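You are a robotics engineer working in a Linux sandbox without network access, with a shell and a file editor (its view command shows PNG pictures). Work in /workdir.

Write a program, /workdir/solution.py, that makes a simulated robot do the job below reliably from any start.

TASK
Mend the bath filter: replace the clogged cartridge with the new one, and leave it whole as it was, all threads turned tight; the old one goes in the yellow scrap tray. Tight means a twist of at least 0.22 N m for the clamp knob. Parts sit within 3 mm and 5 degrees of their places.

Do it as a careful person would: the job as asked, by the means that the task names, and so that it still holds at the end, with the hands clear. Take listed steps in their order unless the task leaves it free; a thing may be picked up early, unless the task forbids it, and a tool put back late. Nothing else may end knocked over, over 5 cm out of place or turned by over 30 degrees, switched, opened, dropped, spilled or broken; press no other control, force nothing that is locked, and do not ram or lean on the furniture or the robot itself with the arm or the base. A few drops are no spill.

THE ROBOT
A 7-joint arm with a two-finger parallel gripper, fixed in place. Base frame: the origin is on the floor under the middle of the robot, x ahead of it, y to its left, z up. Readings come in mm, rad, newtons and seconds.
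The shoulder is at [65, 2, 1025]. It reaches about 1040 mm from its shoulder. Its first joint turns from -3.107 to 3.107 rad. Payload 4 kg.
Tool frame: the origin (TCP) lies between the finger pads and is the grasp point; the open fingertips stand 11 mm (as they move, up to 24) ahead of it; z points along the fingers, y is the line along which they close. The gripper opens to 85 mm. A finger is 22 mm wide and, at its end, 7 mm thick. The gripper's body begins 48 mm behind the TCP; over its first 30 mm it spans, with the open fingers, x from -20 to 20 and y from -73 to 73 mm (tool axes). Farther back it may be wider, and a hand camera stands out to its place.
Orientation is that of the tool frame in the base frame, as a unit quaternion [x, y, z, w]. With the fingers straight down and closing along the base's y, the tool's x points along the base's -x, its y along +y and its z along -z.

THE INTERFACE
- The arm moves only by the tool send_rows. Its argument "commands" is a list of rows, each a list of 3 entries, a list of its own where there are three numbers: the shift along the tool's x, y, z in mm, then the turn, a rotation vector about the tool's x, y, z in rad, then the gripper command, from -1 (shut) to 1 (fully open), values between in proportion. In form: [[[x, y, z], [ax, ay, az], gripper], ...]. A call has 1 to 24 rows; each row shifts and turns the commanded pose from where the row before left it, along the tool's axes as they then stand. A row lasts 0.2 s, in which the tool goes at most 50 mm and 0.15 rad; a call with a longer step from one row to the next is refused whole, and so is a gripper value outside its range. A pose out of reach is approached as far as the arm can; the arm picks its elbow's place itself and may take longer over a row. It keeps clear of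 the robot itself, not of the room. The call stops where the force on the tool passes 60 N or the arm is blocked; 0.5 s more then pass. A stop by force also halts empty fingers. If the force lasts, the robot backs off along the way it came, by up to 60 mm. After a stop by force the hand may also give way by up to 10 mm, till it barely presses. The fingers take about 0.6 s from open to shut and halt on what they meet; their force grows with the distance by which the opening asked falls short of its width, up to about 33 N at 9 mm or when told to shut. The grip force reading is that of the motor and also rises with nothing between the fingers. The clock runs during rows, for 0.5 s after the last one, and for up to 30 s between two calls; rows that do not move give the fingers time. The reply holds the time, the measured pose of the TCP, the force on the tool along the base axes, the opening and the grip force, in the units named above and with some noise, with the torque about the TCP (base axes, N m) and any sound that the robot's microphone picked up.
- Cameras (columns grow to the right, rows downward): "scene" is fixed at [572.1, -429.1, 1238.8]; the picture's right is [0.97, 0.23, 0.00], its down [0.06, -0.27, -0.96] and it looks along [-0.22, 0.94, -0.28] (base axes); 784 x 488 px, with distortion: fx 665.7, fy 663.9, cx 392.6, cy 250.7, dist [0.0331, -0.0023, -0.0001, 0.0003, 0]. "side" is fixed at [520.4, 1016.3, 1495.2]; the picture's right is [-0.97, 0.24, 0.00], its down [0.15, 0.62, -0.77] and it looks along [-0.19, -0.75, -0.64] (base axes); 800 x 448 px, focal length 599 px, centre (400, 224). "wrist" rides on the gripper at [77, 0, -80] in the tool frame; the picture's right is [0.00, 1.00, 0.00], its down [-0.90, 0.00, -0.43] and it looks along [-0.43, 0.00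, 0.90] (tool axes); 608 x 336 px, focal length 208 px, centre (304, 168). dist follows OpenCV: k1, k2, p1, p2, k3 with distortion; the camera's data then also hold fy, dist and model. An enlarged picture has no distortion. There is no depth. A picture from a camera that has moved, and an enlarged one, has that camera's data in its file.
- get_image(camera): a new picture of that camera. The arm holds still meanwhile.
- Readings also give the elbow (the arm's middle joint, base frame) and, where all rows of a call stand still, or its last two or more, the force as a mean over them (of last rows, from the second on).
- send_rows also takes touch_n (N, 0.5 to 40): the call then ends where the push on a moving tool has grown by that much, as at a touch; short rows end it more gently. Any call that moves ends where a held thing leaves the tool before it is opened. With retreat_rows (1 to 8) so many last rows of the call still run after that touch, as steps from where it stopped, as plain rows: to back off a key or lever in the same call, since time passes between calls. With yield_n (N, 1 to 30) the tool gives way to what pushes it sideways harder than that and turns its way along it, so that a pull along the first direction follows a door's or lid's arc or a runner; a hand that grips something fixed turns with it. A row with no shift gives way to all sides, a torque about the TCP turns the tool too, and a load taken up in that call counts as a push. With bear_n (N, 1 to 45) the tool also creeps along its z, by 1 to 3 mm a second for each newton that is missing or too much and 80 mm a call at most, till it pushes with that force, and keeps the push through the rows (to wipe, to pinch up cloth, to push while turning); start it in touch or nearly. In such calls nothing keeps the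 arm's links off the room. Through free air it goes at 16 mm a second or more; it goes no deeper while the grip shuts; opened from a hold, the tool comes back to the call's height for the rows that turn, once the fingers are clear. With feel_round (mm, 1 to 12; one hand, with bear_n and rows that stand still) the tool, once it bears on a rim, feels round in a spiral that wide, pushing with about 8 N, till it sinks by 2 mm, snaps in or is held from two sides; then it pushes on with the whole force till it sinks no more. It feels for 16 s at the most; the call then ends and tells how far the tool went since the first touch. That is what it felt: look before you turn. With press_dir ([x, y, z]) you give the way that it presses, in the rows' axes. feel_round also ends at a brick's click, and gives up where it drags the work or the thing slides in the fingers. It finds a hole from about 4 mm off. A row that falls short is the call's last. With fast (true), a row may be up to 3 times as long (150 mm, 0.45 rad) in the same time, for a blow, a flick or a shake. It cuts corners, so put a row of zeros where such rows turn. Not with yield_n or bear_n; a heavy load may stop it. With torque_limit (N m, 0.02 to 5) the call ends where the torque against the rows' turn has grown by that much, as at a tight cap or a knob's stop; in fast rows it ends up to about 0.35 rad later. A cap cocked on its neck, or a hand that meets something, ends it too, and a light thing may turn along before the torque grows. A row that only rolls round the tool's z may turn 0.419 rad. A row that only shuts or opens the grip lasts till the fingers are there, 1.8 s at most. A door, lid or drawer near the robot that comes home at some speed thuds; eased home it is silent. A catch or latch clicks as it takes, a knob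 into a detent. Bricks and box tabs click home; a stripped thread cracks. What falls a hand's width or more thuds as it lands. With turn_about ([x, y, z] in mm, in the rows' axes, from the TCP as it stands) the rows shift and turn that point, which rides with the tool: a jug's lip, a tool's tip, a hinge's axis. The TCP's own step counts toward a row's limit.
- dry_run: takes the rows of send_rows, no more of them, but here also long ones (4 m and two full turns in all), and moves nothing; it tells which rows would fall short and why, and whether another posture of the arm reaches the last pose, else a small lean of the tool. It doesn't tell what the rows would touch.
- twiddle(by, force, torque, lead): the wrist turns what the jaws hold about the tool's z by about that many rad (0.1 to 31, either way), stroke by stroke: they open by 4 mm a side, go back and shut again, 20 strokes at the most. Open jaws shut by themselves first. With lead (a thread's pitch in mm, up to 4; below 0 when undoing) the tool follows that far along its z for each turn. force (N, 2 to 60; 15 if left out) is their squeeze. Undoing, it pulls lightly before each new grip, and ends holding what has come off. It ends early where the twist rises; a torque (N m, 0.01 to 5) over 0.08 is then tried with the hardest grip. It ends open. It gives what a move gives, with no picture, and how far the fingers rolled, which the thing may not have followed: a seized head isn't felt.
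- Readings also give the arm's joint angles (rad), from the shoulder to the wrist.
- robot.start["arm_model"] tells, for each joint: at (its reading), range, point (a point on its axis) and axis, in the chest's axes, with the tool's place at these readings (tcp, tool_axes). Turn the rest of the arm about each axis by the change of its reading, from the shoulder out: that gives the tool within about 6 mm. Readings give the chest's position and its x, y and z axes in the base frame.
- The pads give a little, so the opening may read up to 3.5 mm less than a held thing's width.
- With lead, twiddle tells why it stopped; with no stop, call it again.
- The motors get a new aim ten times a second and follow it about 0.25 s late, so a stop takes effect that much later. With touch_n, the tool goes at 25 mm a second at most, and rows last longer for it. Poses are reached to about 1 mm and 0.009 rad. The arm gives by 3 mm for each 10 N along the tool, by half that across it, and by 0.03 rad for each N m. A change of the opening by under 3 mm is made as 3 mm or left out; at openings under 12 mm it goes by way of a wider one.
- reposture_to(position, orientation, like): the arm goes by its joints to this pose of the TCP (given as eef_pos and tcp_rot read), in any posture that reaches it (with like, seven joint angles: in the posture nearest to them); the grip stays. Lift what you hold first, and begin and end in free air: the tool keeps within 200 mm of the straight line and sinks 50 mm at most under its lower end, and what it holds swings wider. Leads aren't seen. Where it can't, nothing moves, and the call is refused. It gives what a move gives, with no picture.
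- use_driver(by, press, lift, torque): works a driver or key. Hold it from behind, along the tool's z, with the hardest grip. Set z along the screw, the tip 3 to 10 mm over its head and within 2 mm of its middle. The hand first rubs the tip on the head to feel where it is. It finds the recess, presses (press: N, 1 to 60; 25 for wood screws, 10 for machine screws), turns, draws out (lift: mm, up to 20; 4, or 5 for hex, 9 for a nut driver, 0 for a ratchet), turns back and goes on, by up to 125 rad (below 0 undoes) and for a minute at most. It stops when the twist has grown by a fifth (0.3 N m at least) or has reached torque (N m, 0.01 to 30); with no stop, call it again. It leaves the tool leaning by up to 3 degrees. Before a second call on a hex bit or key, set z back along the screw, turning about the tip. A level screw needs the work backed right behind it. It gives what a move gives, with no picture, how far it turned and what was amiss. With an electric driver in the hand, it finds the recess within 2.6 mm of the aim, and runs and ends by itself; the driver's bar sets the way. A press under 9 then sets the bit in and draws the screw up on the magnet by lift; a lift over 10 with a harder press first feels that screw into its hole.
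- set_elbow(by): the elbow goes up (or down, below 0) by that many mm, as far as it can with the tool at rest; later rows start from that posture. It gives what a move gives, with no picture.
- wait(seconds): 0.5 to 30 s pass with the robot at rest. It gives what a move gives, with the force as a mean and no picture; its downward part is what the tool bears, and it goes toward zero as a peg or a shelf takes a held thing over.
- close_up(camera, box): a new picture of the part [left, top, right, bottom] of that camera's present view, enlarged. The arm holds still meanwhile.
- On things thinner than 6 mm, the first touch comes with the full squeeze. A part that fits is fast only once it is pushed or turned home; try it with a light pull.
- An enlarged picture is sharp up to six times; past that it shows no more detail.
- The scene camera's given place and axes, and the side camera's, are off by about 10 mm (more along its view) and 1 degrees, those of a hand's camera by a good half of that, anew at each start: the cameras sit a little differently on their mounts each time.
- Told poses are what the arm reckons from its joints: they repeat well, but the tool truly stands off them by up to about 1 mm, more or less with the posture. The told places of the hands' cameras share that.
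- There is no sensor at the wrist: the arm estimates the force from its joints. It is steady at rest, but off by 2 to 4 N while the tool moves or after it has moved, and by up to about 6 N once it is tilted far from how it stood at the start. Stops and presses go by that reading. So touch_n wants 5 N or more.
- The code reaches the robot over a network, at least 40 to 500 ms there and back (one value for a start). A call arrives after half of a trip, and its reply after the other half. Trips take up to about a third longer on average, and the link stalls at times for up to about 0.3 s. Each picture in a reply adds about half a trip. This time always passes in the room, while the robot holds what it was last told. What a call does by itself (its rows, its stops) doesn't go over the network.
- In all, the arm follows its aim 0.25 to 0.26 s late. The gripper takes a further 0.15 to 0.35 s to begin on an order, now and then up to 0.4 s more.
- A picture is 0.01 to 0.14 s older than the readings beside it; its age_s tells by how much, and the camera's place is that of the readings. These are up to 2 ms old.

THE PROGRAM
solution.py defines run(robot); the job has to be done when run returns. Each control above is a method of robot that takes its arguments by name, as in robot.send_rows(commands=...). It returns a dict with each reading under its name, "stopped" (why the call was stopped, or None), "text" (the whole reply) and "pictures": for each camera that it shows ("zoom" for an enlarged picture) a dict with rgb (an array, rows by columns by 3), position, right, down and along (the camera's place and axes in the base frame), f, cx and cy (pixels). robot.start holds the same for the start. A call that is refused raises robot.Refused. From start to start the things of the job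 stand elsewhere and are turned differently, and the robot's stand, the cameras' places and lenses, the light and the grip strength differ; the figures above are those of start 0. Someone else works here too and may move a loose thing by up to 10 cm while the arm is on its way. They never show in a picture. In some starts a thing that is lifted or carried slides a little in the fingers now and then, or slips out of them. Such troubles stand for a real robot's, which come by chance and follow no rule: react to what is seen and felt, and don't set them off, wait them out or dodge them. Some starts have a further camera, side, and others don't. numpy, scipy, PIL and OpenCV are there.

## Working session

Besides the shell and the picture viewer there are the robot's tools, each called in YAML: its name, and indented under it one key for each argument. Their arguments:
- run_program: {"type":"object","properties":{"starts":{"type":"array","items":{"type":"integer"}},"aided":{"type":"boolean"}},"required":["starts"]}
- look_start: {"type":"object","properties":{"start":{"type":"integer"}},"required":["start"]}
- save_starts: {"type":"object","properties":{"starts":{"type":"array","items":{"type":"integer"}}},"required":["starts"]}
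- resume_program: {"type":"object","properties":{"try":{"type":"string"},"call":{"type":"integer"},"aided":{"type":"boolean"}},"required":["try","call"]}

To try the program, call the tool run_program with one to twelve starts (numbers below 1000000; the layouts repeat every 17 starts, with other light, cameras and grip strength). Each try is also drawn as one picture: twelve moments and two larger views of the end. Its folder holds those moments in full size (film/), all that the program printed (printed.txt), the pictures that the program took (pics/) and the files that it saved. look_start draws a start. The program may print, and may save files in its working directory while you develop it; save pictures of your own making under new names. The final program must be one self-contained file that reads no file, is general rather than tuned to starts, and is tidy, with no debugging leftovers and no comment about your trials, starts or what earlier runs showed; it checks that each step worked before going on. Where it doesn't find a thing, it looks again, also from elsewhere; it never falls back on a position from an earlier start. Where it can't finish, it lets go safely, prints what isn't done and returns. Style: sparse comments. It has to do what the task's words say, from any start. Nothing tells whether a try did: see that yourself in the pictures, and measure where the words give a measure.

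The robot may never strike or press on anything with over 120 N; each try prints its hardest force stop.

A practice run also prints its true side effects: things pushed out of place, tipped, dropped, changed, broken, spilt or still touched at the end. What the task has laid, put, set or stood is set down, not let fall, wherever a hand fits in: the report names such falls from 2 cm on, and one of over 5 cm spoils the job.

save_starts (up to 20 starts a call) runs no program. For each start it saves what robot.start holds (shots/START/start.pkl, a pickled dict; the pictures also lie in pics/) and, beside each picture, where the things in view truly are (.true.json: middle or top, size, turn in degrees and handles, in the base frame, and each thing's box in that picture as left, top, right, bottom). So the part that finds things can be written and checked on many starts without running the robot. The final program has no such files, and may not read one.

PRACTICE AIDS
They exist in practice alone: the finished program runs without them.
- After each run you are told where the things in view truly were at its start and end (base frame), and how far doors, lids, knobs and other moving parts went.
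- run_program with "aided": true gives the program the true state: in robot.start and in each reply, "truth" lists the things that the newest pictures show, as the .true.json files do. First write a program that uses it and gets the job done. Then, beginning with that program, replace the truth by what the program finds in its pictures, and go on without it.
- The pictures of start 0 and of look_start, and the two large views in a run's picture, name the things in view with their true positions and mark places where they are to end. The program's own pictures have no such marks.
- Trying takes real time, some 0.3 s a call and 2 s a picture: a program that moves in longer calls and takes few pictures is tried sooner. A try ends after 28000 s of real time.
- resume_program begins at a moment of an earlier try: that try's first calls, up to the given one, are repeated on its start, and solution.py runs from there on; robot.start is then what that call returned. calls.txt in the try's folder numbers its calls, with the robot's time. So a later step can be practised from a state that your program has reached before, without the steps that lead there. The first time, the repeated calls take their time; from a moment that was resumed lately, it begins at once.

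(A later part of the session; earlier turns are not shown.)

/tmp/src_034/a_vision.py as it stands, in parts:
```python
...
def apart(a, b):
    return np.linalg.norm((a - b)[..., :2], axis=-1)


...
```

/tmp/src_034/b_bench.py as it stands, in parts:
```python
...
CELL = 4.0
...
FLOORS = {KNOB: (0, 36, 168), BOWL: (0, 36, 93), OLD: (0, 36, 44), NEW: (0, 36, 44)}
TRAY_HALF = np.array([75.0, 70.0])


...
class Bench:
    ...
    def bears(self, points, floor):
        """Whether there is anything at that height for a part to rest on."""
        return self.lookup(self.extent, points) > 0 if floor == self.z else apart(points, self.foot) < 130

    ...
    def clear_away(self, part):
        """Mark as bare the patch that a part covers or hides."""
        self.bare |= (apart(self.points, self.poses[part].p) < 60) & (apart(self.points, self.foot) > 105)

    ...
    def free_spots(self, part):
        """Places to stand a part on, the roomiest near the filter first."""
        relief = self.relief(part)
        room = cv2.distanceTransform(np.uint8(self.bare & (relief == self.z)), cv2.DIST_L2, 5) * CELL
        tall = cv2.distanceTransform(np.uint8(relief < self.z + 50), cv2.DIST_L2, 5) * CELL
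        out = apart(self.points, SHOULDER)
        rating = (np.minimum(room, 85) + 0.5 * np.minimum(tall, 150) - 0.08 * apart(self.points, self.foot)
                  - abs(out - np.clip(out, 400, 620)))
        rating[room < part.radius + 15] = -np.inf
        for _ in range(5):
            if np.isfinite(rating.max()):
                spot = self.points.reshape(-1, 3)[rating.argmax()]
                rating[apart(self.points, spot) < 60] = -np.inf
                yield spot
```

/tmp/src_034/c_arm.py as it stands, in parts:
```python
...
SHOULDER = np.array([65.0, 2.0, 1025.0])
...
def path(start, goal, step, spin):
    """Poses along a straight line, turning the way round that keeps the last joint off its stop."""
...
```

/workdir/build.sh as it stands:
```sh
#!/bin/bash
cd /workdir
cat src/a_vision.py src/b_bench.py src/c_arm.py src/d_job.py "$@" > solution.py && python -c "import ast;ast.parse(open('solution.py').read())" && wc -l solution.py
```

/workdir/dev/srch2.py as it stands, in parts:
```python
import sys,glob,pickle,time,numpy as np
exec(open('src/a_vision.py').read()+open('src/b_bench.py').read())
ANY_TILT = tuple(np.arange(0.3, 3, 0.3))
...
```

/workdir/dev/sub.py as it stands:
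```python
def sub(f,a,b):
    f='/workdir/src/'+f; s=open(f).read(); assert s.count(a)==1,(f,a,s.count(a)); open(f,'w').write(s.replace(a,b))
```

View /tmp/m.png

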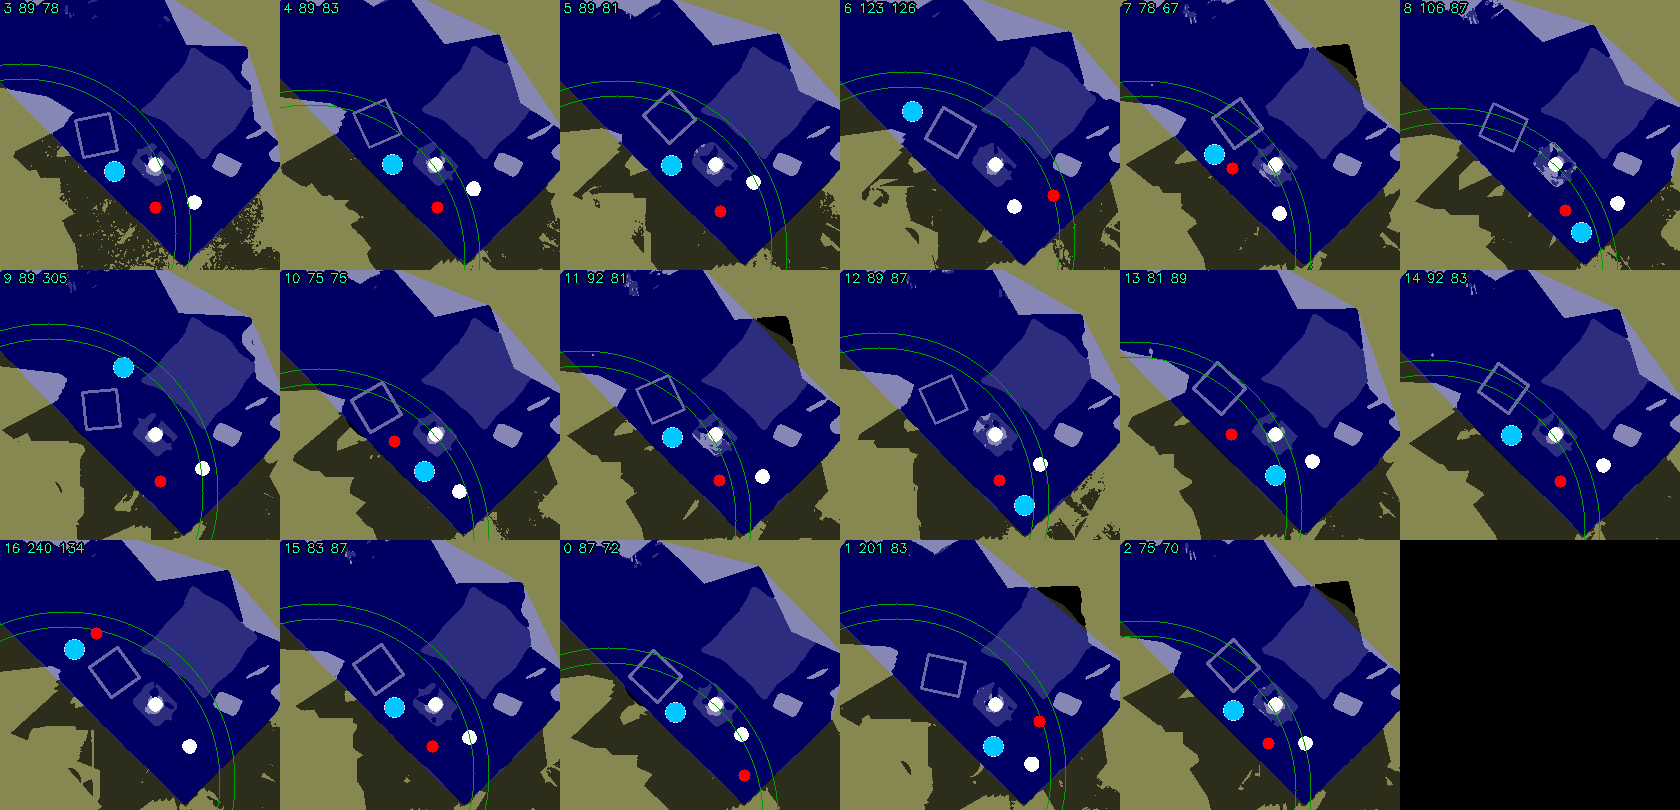

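```bash
cd /workdir; cat > /tmp/t.py <<'EOF'
import sys; sys.path.insert(0,'dev')
from sub import sub
sub('b_bench.py', '''        """Places to stand a part on, the roomiest near the filter first."""
        relief = self.relief(part)
        room = cv2.distanceTransform(np.uint8(self.bare & (relief == self.z)), cv2.DIST_L2, 5) * CELL
        tall = cv2.distanceTransform(np.uint8(relief < self.z + 50), cv2.DIST_L2, 5) * CELL
        out = apart(self.points, SHOULDER)
        rating = (np.minimum(room, 85) + 0.5 * np.minimum(tall, 150) - 0.08 * apart(self.points, self.foot)
                  - abs(out - np.clip(out, 400, 620)))
''', '''        """Places to stand a part on, first those that are roomy and well in from the bench's edge."""
        relief, out = self.relief(part), apart(self.points, SHOULDER)
        room, tall, edge = (cv2.distanceTransform(np.uint8(free), cv2.DIST_L2, 5) * CELL
                            for free in (self.bare & (relief == self.z), relief < self.z + 50, self.extent))
        rating = (np.minimum(room, 75) + 0.5 * np.minimum(tall, 140) + 0.4 * np.minimum(edge, 250)
                  - 0.05 * apart(self.points, self.foot) - 3 * abs(out - np.clip(out, 400, 690 - 0.2 * part.height)))
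''')
EOF
python /tmp/t.py; cat src/a_vision.py src/b_bench.py src/c_arm.py src/d_job.py > /tmp/cand.py; python dev/parks.py /tmp/cand.py
```

```text
3 [(305, 672, 284), (252, 613, 168)]
4 [(260, 684, 178), (103, 523, 165)]
5 [(249, 684, 423), (280, 602, 144)]
6 [(322, 631, 294), (283, 636, 369)]
7 [(224, 683, 382), (165, 662, 460)]
8 [(221, 680, 153), (156, 590, 171)]
9 [(299, 580, 284), (252, 517, 164)]
10 [(255, 683, 186), (215, 662, 158)]
11 [(266, 679, 184), (182, 662, 419)]
12 [(322, 654, 296), (285, 645, 373)]
13 [(263, 683, 156), (190, 663, 449)]
14 [(266, 680, 147), (120, 575, 163)]
16 [(341, 652, 303), (283, 631, 356)]
15 [(305, 633, 288), (291, 648, 379)]
0 [(249, 683, 150), (75, 500, 159)]
1 [(294, 590, 282), (226, 598, 167)]
2 [(218, 684, 387), (156, 660, 463)]
[[274.05882353 660.88235294 257.47058824]
 [206.70588235 611.         278.05882353]] [[218 580 147]
 [ 75 500 144]] [[341 684 423]
 [291 663 463]]
```

View /tmp/m.png

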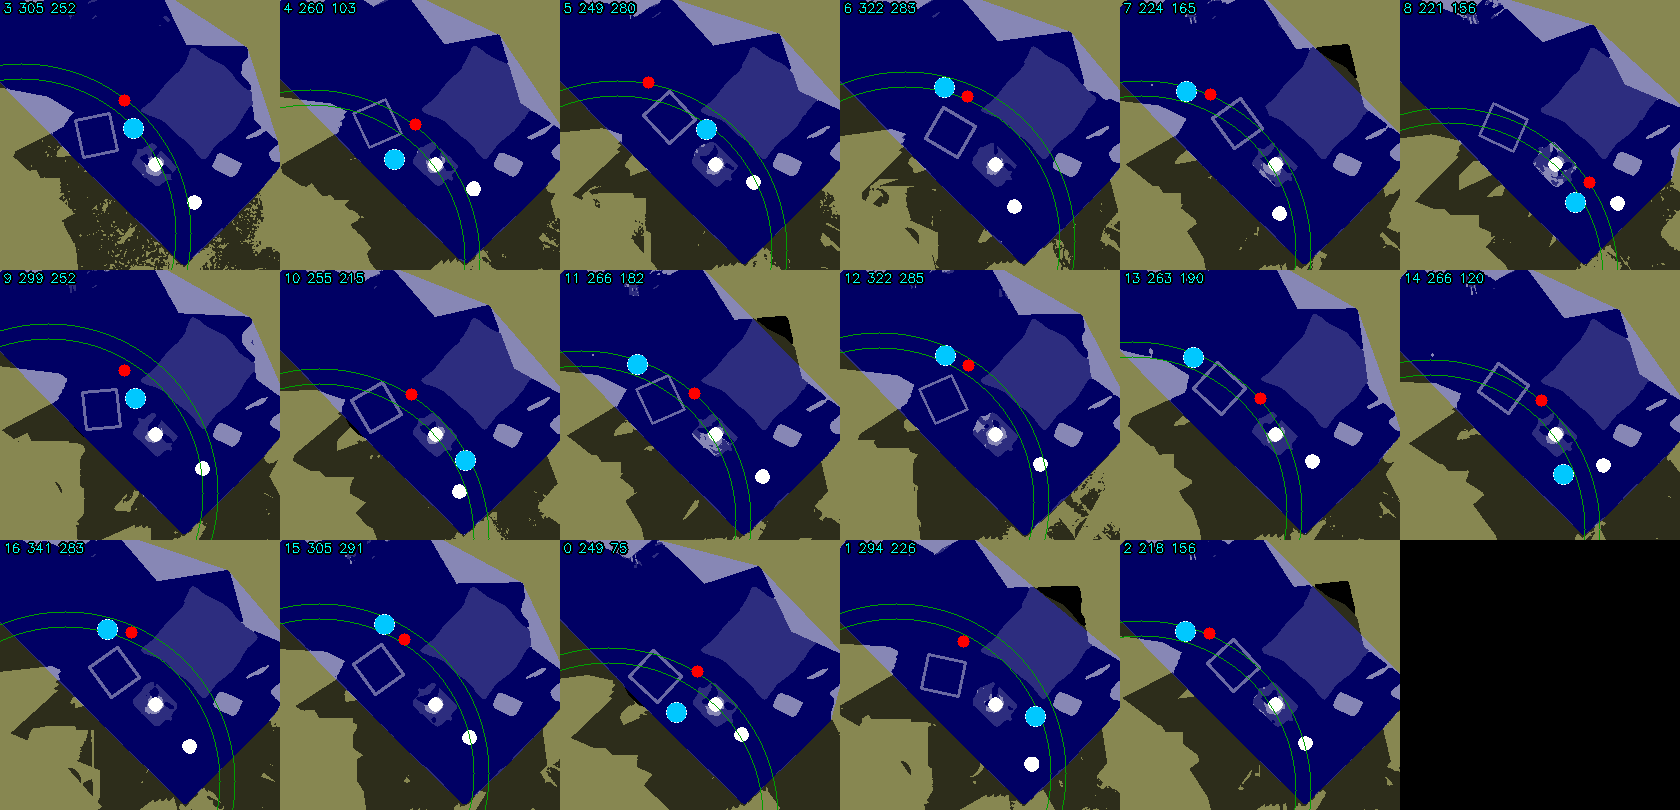

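```bash
cd /workdir; cat > /tmp/t.py <<'EOF'
import sys; sys.path.insert(0,'dev')
from sub import sub
sub('b_bench.py', "0.4 * np.minimum(edge, 250)", "0.4 * np.minimum(edge, 130 + part.height)")
sub('b_bench.py', "np.minimum(room, 75) + 0.5 * np.minimum(tall, 140)", "np.minimum(room, 75) + 0.5 * np.minimum(tall, 130)")
EOF
python /tmp/t.py; cat src/a_vision.py src/b_bench.py src/c_arm.py src/d_job.py > /tmp/cand.py; python dev/parks.py /tmp/cand.py
```

```text
3 [(252, 613, 168), (284, 662, 336)]
4 [(257, 679, 159), (117, 537, 159)]
5 [(246, 680, 420), (280, 602, 144)]
6 [(223, 585, 170), (322, 631, 294)]
7 [(218, 678, 381), (162, 661, 463)]
8 [(165, 599, 172), (232, 661, 138)]
9 [(299, 580, 284), (252, 517, 153)]
10 [(215, 683, 161), (240, 663, 153)]
11 [(209, 680, 404), (252, 664, 155)]
12 [(322, 654, 296), (285, 645, 373)]
13 [(201, 676, 455), (243, 663, 152)]
14 [(128, 586, 165), (249, 663, 141)]
16 [(341, 652, 303), (283, 631, 356)]
15 [(305, 633, 288), (291, 648, 379)]
0 [(249, 683, 150), (78, 503, 158)]
1 [(218, 594, 170), (294, 590, 282)]
2 [(201, 669, 387), (154, 662, 472)]
[[238.17647059 642.58823529 266.64705882]
 [236.35294118 623.70588235 253.41176471]] [[128 580 150]
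 [ 78 503 138]] [[341 683 455]
 [322 664 472]]
```

View /tmp/m.png

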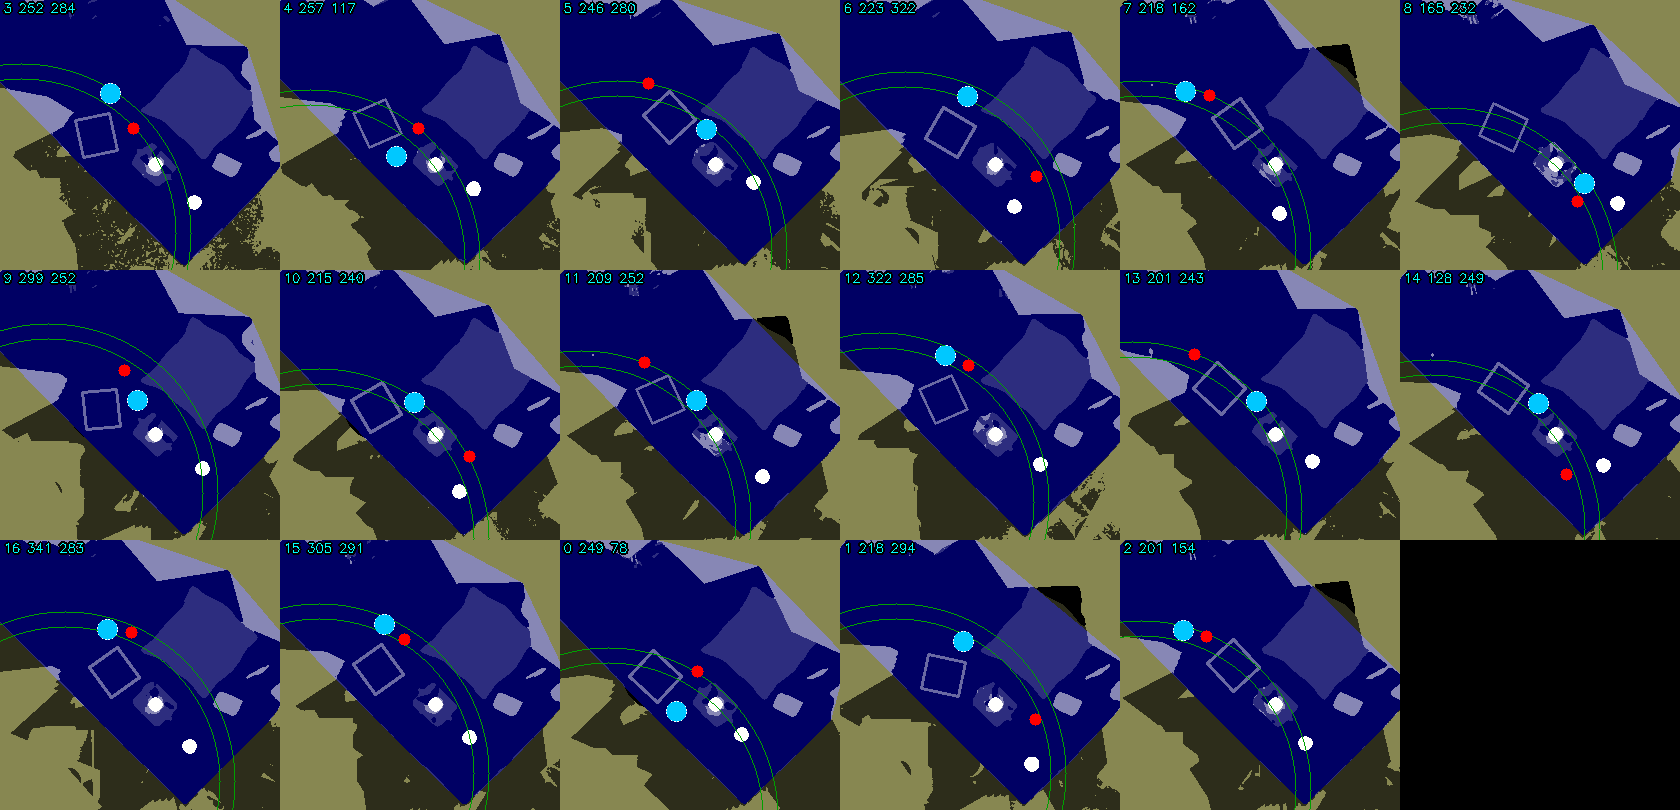

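```bash
cd /workdir; cat > /tmp/t.py <<'EOF'
import sys; sys.path.insert(0,'dev')
from sub import sub
sub('b_bench.py', "TRAY_HALF = np.array([75.0, 70.0])\n", "BASE_RADIUS, TRAY_HALF = 105, np.array([75.0, 70.0])\n")
sub('b_bench.py', "(apart(self.points, self.foot) > 105)", "(apart(self.points, self.foot) > BASE_RADIUS)")
sub('b_bench.py', "apart(points, self.foot) < 130", "apart(points, self.foot) < BASE_RADIUS + 25")
sub('b_bench.py', '''        relief, out = self.relief(part), apart(self.points, SHOULDER)
        room, tall, edge = (cv2.distanceTransform(np.uint8(free), cv2.DIST_L2, 5) * CELL
                            for free in (self.bare & (relief == self.z), relief < self.z + 50, self.extent))
''', '''        relief, out, away = self.relief(part), apart(self.points, SHOULDER), apart(self.points, self.foot)
        empty = self.bare & (relief == self.z) & (away > BASE_RADIUS)
        room, tall, edge = (cv2.distanceTransform(np.uint8(cells), cv2.DIST_L2, 5) * CELL
                            for cells in (empty, relief < self.z + 50, self.extent))
''')
sub('b_bench.py', "0.05 * apart(self.points, self.foot) - 3", "0.05 * away - 3")
EOF
python /tmp/t.py; cat src/a_vision.py src/b_bench.py src/c_arm.py src/d_job.py > /tmp/cand.py; python dev/parks.py /tmp/cand.py; tail -18 src/b_bench.py
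```

```text
3 [(252, 613, 174), (284, 662, 336)]
4 [(260, 684, 173), (111, 634, 275)]
5 [(246, 680, 420), (285, 608, 152)]
6 [(155, 615, 234), (322, 631, 294)]
7 [(218, 678, 381), (162, 661, 463)]
8 [(156, 593, 182), (227, 661, 145)]
9 [(299, 580, 284), (263, 575, 366)]
10 [(255, 680, 175), (199, 662, 175)]
11 [(209, 680, 404), (249, 661, 157)]
12 [(322, 654, 296), (285, 645, 373)]
13 [(201, 676, 455), (243, 663, 157)]
14 [(171, 681, 434), (246, 662, 154)]
16 [(341, 652, 303), (283, 631, 356)]
15 [(305, 633, 288), (291, 648, 379)]
0 [(246, 684, 163), (92, 572, 299)]
1 [(214, 608, 179), (294, 590, 282)]
2 [(201, 669, 387), (154, 662, 472)]
[[238.29411765 650.58823529 290.11764706]
 [234.70588235 636.94117647 284.41176471]] [[155 580 163]
 [ 92 572 145]] [[341 684 455]
 [322 663 472]]

    def avoid(self, point):
        self.bare &= apart(self.points, point) > 25

    def free_spots(self, part):
        """Places to stand a part on, first those that are roomy and well in from the bench's edge."""
        relief, out, away = self.relief(part), apart(self.points, SHOULDER), apart(self.points, self.foot)
        empty = self.bare & (relief == self.z) & (away > BASE_RADIUS)
        room, tall, edge = (cv2.distanceTransform(np.uint8(cells), cv2.DIST_L2, 5) * CELL
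                            for cells in (empty, relief < self.z + 50, self.extent))
        rating = (np.minimum(room, 75) + 0.5 * np.minimum(tall, 130) + 0.4 * np.minimum(edge, 130 + part.height)
                  - 0.05 * away - 3 * abs(out - np.clip(out, 400, 690 - 0.2 * part.height)))
        rating[room < part.radius + 15] = -np.inf
        for _ in range(5):
            if np.isfinite(rating.max()):
                spot = self.points.reshape(-1, 3)[rating.argmax()]
                rating[apart(self.points, spot) < 60] = -np.inf
                yield spot
```

View /tmp/m.png

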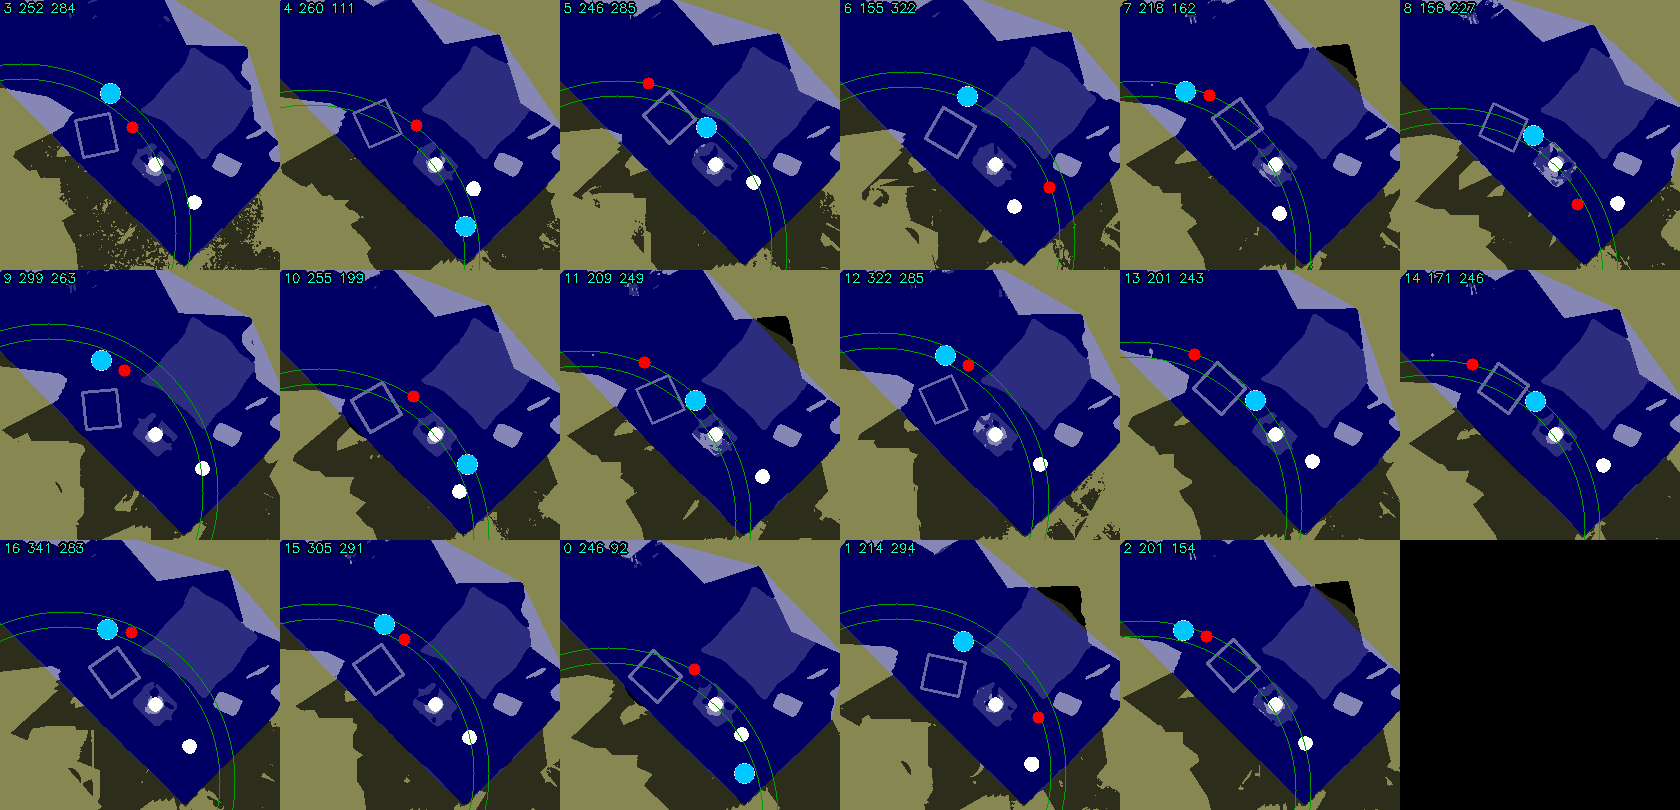

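```bash
cd /workdir; grep -n "\.radius" src/*.py; cat > /tmp/t.py <<'EOF'
import sys; sys.path.insert(0,'dev')
from sub import sub
sub('b_bench.py', "rating[room < part.radius + 15] = -np.inf", "rating[room < max(part.solid)[0] + 20] = -np.inf")
EOF
python /tmp/t.py; cat src/a_vision.py src/b_bench.py src/c_arm.py src/d_job.py > /tmp/cand.py; python dev/parks.py /tmp/cand.py; cmp solution.py /tmp/solution_034.py && echo "solution.py is still the run-034 build"
```

```text
src/a_vision.py:391:    side = int(part.radius * view.scale(np.r_[near[:2], floors[0] + 30])) | 1
src/b_bench.py:150:        rating[room < part.radius + 15] = -np.inf
src/d_job.py:260:        rise = 32 if pose.tilt < 0.15 else part.radius + 45
3 [(252, 613, 174), (284, 662, 336)]
4 [(260, 684, 173), (111, 634, 275)]
5 [(246, 680, 420), (173, 661, 482)]
6 [(155, 615, 234), (322, 631, 294)]
7 [(218, 678, 381), (162, 661, 463)]
8 [(156, 593, 182), (109, 580, 277)]
9 [(299, 580, 284), (263, 575, 366)]
10 [(255, 680, 175), (199, 662, 175)]
11 [(209, 680, 404), (148, 662, 484)]
12 [(322, 654, 296), (285, 645, 373)]
13 [(201, 676, 455), (120, 539, 164)]
14 [(171, 681, 434), (120, 582, 177)]
16 [(341, 652, 303), (283, 631, 356)]
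15 [(305, 633, 288), (291, 648, 379)]
0 [(246, 684, 163), (92, 572, 299)]
1 [(214, 608, 179), (294, 590, 282)]
2 [(201, 669, 387), (154, 662, 472)]
[[238.29411765 650.58823529 290.11764706]
 [200.58823529 623.35294118 332.58823529]] [[155 580 163]
 [ 92 539 164]] [[341 684 455]
 [322 662 484]]
solution.py is still the run-034 build
```

View /tmp/m.png

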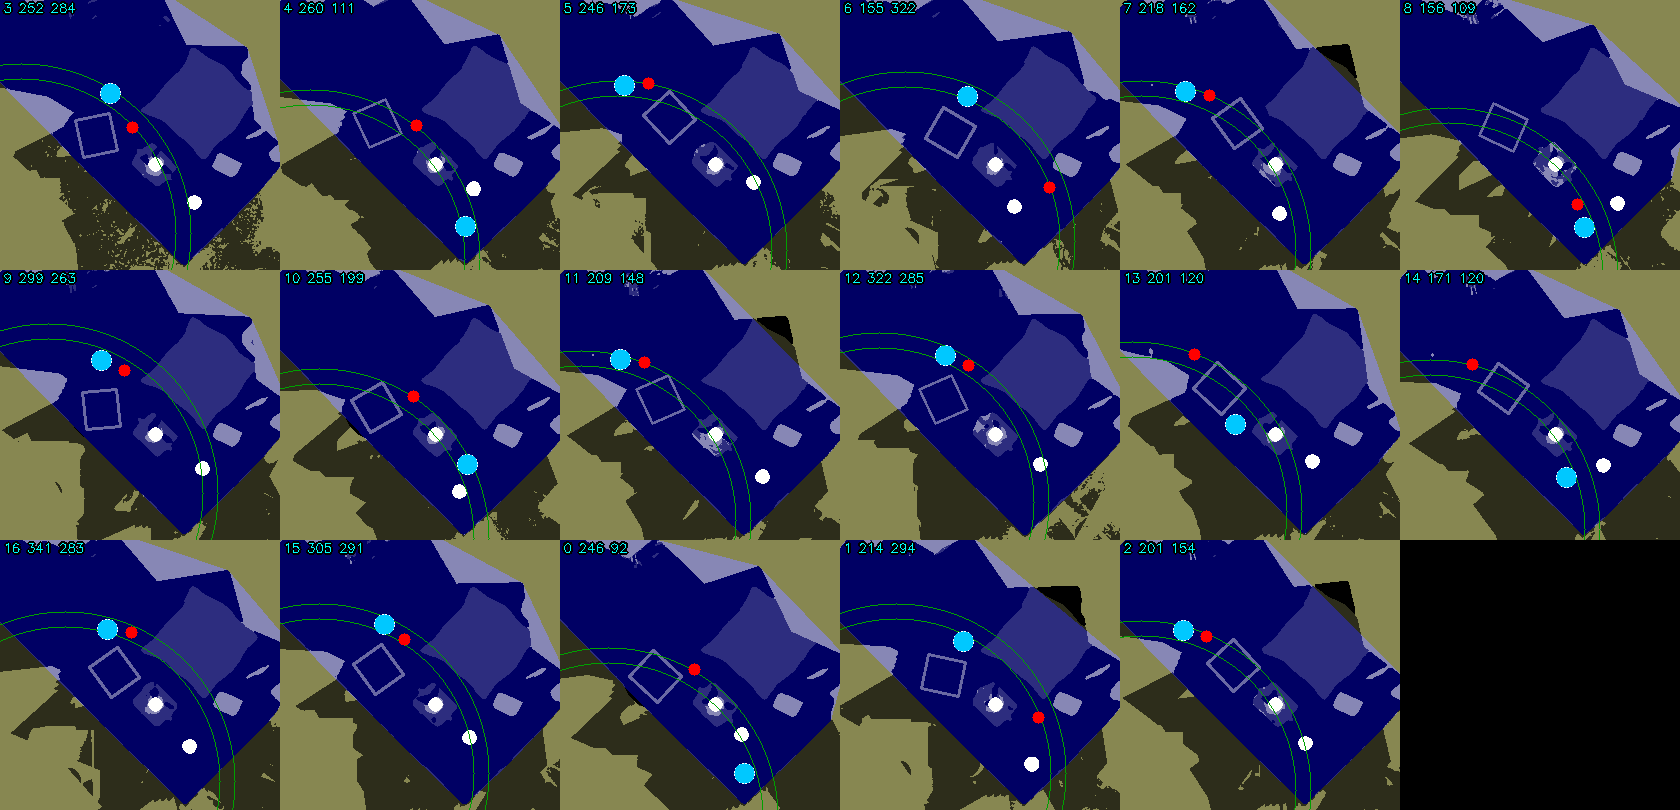

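```bash
cd /workdir; ./build.sh dev/harness.py
```

```text
1403 solution.py
```

run_program:
  starts: [601,602,603,604,605,606,607,608,609,610,611,612]
  aided: true

```text
start 601: the program ran to its end; ended at 630 s after 457 calls; force stops 0; side effects: none; picture: runs/035_start601/film.png
truly, at the start (base frame, mm): new cartridge middle [502.0, 143.0, 810.0], turned -145.0 degrees; filter bowl middle [424.0, 311.0, 862.0], turned -45.0 degrees; clamp knob middle [424.0, 311.0, 941.0], turned -45.0 degrees; clogged cartridge middle [424.0, 311.0, 854.0], turned -45.0 degrees; yellow scrap tray top [246.0, 440.0, 764.0], turned -30.0 degrees
truly, at the end (base frame, mm): new cartridge middle [425.0, 311.0, 854.0], turned -123.0 degrees; filter bowl middle [425.0, 312.0, 862.0], turned -45.0 degrees; clamp knob middle [425.0, 311.0, 941.0], turned -58.0 degrees; clogged cartridge middle [244.0, 439.0, 814.0], turned -18.0 degrees; yellow scrap tray top [246.0, 440.0, 764.0], turned -30.0 degrees; filter base middle [425.0, 311.0, 850.0], turned -45.0 degrees; yellow scrap tray middle [246.0, 440.0, 777.0], turned -30.0 degrees
The filter is mended.

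start 602: the program ran to its end; ended at 826 s after 484 calls; force stops 0; side effects: none; picture: runs/035_start602/film.png
truly, at the start (base frame, mm): new cartridge middle [618.0, 149.0, 810.0], turned 115.0 degrees; filter bowl middle [601.0, 347.0, 862.0], turned -45.0 degrees; clamp knob middle [601.0, 347.0, 941.0], turned -45.0 degrees; clogged cartridge middle [601.0, 347.0, 854.0], turned -45.0 degrees; yellow scrap tray top [451.0, 509.0, 764.0], turned -53.0 degrees
truly, at the end (base frame, mm): new cartridge middle [600.0, 346.0, 854.0], turned 133.0 degrees; filter bowl middle [601.0, 347.0, 862.0], turned -43.0 degrees; clamp knob middle [600.0, 346.0, 941.0], turned -58.0 degrees; clogged cartridge middle [449.0, 510.0, 814.0], turned -24.0 degrees; yellow scrap tray top [451.0, 509.0, 764.0], turned -53.0 degrees; filter base middle [600.0, 346.0, 850.0], turned -45.0 degrees; yellow scrap tray middle [451.0, 509.0, 777.0], turned -53.0 degrees
Mishap: stopped in row 2: the held thing left the tool; the commanded pose is now the measured one.
The filter is mended.

start 603: the program ran to its end; ended at 747 s after 477 calls; force stops 0; side effects: none; picture: runs/035_start603/film.png
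truly, at the start (base frame, mm): new cartridge middle [743.0, 295.0, 810.0], turned 153.0 degrees; filter bowl middle [495.0, 453.0, 862.0], turned -45.0 degrees; clamp knob middle [495.0, 453.0, 941.0], turned -45.0 degrees; clogged cartridge middle [495.0, 453.0, 854.0], turned -45.0 degrees; yellow scrap tray top [292.0, 596.0, 764.0], turned -24.0 degrees; yellow scrap tray middle [292.0, 596.0, 777.0], turned -24.0 degrees; filter base middle [495.0, 453.0, 850.0], turned -45.0 degrees
truly, at the end (base frame, mm): new cartridge middle [495.0, 451.0, 854.0], turned 175.0 degrees; filter bowl middle [494.0, 451.0, 862.0], turned -46.0 degrees; clamp knob middle [494.0, 451.0, 941.0], turned 133.0 degrees; clogged cartridge middle [295.0, 596.0, 814.0], turned -23.0 degrees; yellow scrap tray top [293.0, 597.0, 764.0], turned -24.0 degrees; filter base middle [494.0, 451.0, 850.0], turned -46.0 degrees; yellow scrap tray middle [293.0, 597.0, 777.0], turned -24.0 degrees
The filter is mended.

start 604: the program ran to its end; ended at 766 s after 484 calls; force stops 0; side effects: none; picture: runs/035_start604/film.png
truly, at the start (base frame, mm): new cartridge middle [685.0, 103.0, 810.0], turned -43.0 degrees; filter bowl middle [495.0, 241.0, 862.0], turned -45.0 degrees; clamp knob middle [495.0, 241.0, 941.0], turned -45.0 degrees; clogged cartridge middle [495.0, 241.0, 854.0], turned -45.0 degrees; yellow scrap tray top [282.0, 344.0, 764.0], turned -83.0 degrees; filter base middle [495.0, 241.0, 850.0], turned -45.0 degrees
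truly, at the end (base frame, mm): new cartridge middle [495.0, 241.0, 854.0], turned -28.0 degrees; filter bowl middle [494.0, 241.0, 862.0], turned -44.0 degrees; clamp knob middle [494.0, 241.0, 941.0], turned -76.0 degrees; clogged cartridge middle [278.0, 340.0, 814.0], turned -17.0 degrees; yellow scrap tray top [282.0, 344.0, 764.0], turned -83.0 degrees; filter base middle [494.0, 241.0, 850.0], turned -47.0 degrees; yellow scrap tray middle [282.0, 344.0, 777.0], turned -83.0 degrees
Mishap: the new cartridge is not where it was.
The filter is mended.

start 605: the program ran to its end; ended at 731 s after 469 calls; force stops 0; side effects: none; picture: runs/035_start605/film.png
truly, at the start (base frame, mm): new cartridge middle [627.0, 190.0, 810.0], turned 149.0 degrees; filter bowl middle [530.0, 417.0, 862.0], turned -45.0 degrees; clamp knob middle [530.0, 417.0, 941.0], turned -45.0 degrees; clogged cartridge middle [530.0, 417.0, 854.0], turned -45.0 degrees; yellow scrap tray top [295.0, 528.0, 764.0], turned -61.0 degrees; filter base middle [530.0, 417.0, 850.0], turned -45.0 degrees
truly, at the end (base frame, mm): new cartridge middle [530.0, 418.0, 854.0], turned 173.0 degrees; filter bowl middle [530.0, 418.0, 862.0], turned -40.0 degrees; clamp knob middle [531.0, 418.0, 941.0], turned -54.0 degrees; clogged cartridge middle [290.0, 525.0, 814.0], turned -19.0 degrees; yellow scrap tray top [295.0, 528.0, 764.0], turned -61.0 degrees; filter base middle [531.0, 418.0, 850.0], turned -45.0 degrees; yellow scrap tray middle [295.0, 528.0, 777.0], turned -61.0 degrees
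Mishap: the filter bowl is not where it was.
The filter is mended.

start 606: the program ran to its end; ended at 716 s after 458 calls; force stops 0; side effects: none; picture: runs/035_start606/film.png
truly, at the start (base frame, mm): new cartridge middle [791.0, 181.0, 810.0], turned -142.0 degrees; filter bowl middle [601.0, 347.0, 862.0], turned -45.0 degrees; clamp knob middle [601.0, 347.0, 941.0], turned -45.0 degrees; clogged cartridge middle [601.0, 347.0, 854.0], turned -45.0 degrees; yellow scrap tray top [382.0, 490.0, 764.0], turned -67.0 degrees
truly, at the end (base frame, mm): new cartridge middle [600.0, 346.0, 854.0], turned -126.0 degrees; filter bowl middle [601.0, 346.0, 862.0], turned -42.0 degrees; clamp knob middle [600.0, 347.0, 941.0], turned -61.0 degrees; clogged cartridge middle [377.0, 486.0, 814.0], turned -18.0 degrees; yellow scrap tray top [383.0, 490.0, 764.0], turned -67.0 degrees; filter base middle [600.0, 347.0, 850.0], turned -47.0 degrees; yellow scrap tray middle [383.0, 490.0, 777.0], turned -67.0 degrees
The filter is mended.

start 607: the program ran to its end; ended at 624 s after 457 calls; force stops 0; side effects: none; picture: runs/035_start607/film.png
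truly, at the start (base frame, mm): new cartridge middle [708.0, 157.0, 810.0], turned 102.0 degrees; filter bowl middle [530.0, 276.0, 862.0], turned -45.0 degrees; clamp knob middle [530.0, 276.0, 941.0], turned -45.0 degrees; clogged cartridge middle [530.0, 276.0, 854.0], turned -45.0 degrees; yellow scrap tray top [321.0, 417.0, 764.0], turned -63.0 degrees
truly, at the end (base frame, mm): new cartridge middle [529.0, 276.0, 854.0], turned 118.0 degrees; filter bowl middle [530.0, 276.0, 862.0], turned -45.0 degrees; clamp knob middle [530.0, 275.0, 941.0], turned -67.0 degrees; clogged cartridge middle [318.0, 416.0, 814.0], turned -17.0 degrees; yellow scrap tray top [321.0, 417.0, 764.0], turned -63.0 degrees; filter base middle [530.0, 275.0, 850.0], turned -46.0 degrees; yellow scrap tray middle [321.0, 417.0, 777.0], turned -63.0 degrees
The filter is mended.

start 608: the program ran to its end; ended at 836 s after 457 calls; force stops 0; side effects: none; picture: runs/035_start608/film.png
truly, at the start (base frame, mm): new cartridge middle [785.0, 202.0, 810.0], turned 177.0 degrees; filter bowl middle [636.0, 311.0, 862.0], turned -45.0 degrees; clamp knob middle [636.0, 311.0, 941.0], turned -45.0 degrees; clogged cartridge middle [636.0, 311.0, 854.0], turned -45.0 degrees; yellow scrap tray top [418.0, 492.0, 764.0], turned -40.0 degrees
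truly, at the end (base frame, mm): new cartridge middle [636.0, 310.0, 854.0], turned -170.0 degrees; filter bowl middle [637.0, 311.0, 862.0], turned -44.0 degrees; clamp knob middle [636.0, 311.0, 941.0], turned -63.0 degrees; clogged cartridge middle [411.0, 491.0, 814.0], turned -19.0 degrees; yellow scrap tray top [418.0, 492.0, 764.0], turned -40.0 degrees; filter base middle [636.0, 311.0, 850.0], turned -45.0 degrees
The filter is mended.

start 609: the program ran to its end; ended at 723 s after 559 calls; force stops 0; side effects: none; picture: runs/035_start609/film.png
truly, at the start (base frame, mm): new cartridge middle [758.0, 262.0, 810.0], turned -86.0 degrees; filter bowl middle [566.0, 382.0, 862.0], turned -45.0 degrees; clamp knob middle [566.0, 382.0, 941.0], turned -45.0 degrees; clogged cartridge middle [566.0, 382.0, 854.0], turned -45.0 degrees; yellow scrap tray top [362.0, 562.0, 764.0], turned -39.0 degrees
truly, at the end (base frame, mm): new cartridge middle [565.0, 381.0, 854.0], turned -68.0 degrees; filter bowl middle [566.0, 381.0, 862.0], turned -37.0 degrees; clamp knob middle [565.0, 382.0, 948.0], turned 118.0 degrees; clogged cartridge middle [357.0, 561.0, 814.0], turned -16.0 degrees; yellow scrap tray top [363.0, 562.0, 764.0], turned -39.0 degrees; filter base middle [565.0, 382.0, 850.0], turned -45.0 degrees; yellow scrap tray middle [363.0, 562.0, 777.0], turned -39.0 degrees
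Mishap: the knob is not on the stud.
Mishap: the clamp knob is not where it was.
Mishap: the knob is not on the stud.
Mishap: the knob is not on the stud.
Mishap: the knob is not on the stud.
Mishap: the knob is not on the stud.
Mishap: the knob is not on the stud.
Mishap: the knob is not on the stud.
Mishap: the knob is not on the stud.
Mishap: the knob is not on the stud.
Not done: screwing the knob on tight, checking the scrap tray

start 610: the program ran to its end; ended at 659 s after 507 calls; force stops 0; side effects: none; picture: runs/035_start610/film.png
truly, at the start (base frame, mm): new cartridge middle [668.0, 141.0, 810.0], turned -95.0 degrees; filter bowl middle [530.0, 276.0, 862.0], turned -45.0 degrees; clamp knob middle [530.0, 276.0, 941.0], turned -45.0 degrees; clogged cartridge middle [530.0, 276.0, 854.0], turned -45.0 degrees; yellow scrap tray top [308.0, 416.0, 764.0], turned -56.0 degrees; yellow scrap tray middle [308.0, 416.0, 777.0], turned -56.0 degrees
truly, at the end (base frame, mm): new cartridge middle [530.0, 277.0, 854.0], turned -75.0 degrees; filter bowl middle [530.0, 276.0, 862.0], turned -42.0 degrees; clamp knob middle [531.0, 277.0, 941.0], turned -68.0 degrees; clogged cartridge middle [306.0, 417.0, 814.0], turned -16.0 degrees; yellow scrap tray top [308.0, 417.0, 764.0], turned -56.0 degrees; filter base middle [531.0, 277.0, 850.0], turned -46.0 degrees; yellow scrap tray middle [308.0, 417.0, 777.0], turned -56.0 degrees
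Mishap: stopped in row 8: the held thing left the tool; the commanded pose is now the measured one.
Mishap: stopped in row 2: the held thing left the tool; the commanded pose is now the measured one.
The filter is mended.

start 611: the program ran to its end; ended at 685 s after 460 calls; force stops 0; side effects: none; picture: runs/035_start611/film.png
truly, at the start (base frame, mm): new cartridge middle [561.0, 142.0, 810.0], turned -37.0 degrees; filter bowl middle [424.0, 311.0, 862.0], turned -45.0 degrees; clamp knob middle [424.0, 311.0, 941.0], turned -45.0 degrees; clogged cartridge middle [424.0, 311.0, 854.0], turned -45.0 degrees; yellow scrap tray top [261.0, 437.0, 764.0], turned -52.0 degrees; yellow scrap tray middle [261.0, 437.0, 777.0], turned -52.0 degrees; filter base middle [424.0, 311.0, 850.0], turned -45.0 degrees
truly, at the end (base frame, mm): new cartridge middle [423.0, 312.0, 854.0], turned -12.0 degrees; filter bowl middle [423.0, 311.0, 862.0], turned -39.0 degrees; clamp knob middle [424.0, 311.0, 941.0], turned -56.0 degrees; clogged cartridge middle [260.0, 438.0, 814.0], turned -15.0 degrees; yellow scrap tray top [261.0, 437.0, 764.0], turned -52.0 degrees; filter base middle [424.0, 311.0, 850.0], turned -45.0 degrees; yellow scrap tray middle [261.0, 437.0, 777.0], turned -52.0 degrees
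Mishap: the new cartridge is not where it was.
The filter is mended.

start 612: the program ran to its end; ended at 669 s after 467 calls; force stops 0; side effects: none; picture: runs/035_start612/film.png
truly, at the start (base frame, mm): new cartridge middle [600.0, 332.0, 810.0], turned 74.0 degrees; filter bowl middle [495.0, 453.0, 862.0], turned -45.0 degrees; clamp knob middle [495.0, 453.0, 941.0], turned -45.0 degrees; clogged cartridge middle [495.0, 453.0, 854.0], turned -45.0 degrees; yellow scrap tray top [258.0, 563.0, 764.0], turned -41.0 degrees
truly, at the end (base frame, mm): new cartridge middle [494.0, 452.0, 854.0], turned 89.0 degrees; filter bowl middle [494.0, 453.0, 862.0], turned -48.0 degrees; clamp knob middle [495.0, 452.0, 941.0], turned -74.0 degrees; clogged cartridge middle [254.0, 560.0, 814.0], turned -26.0 degrees; yellow scrap tray top [259.0, 563.0, 764.0], turned -41.0 degrees; filter base middle [495.0, 452.0, 850.0], turned -45.0 degrees; yellow scrap tray middle [259.0, 563.0, 777.0], turned -41.0 degrees
Mishap: the filter bowl is not where it was.
The filter is mended.
```

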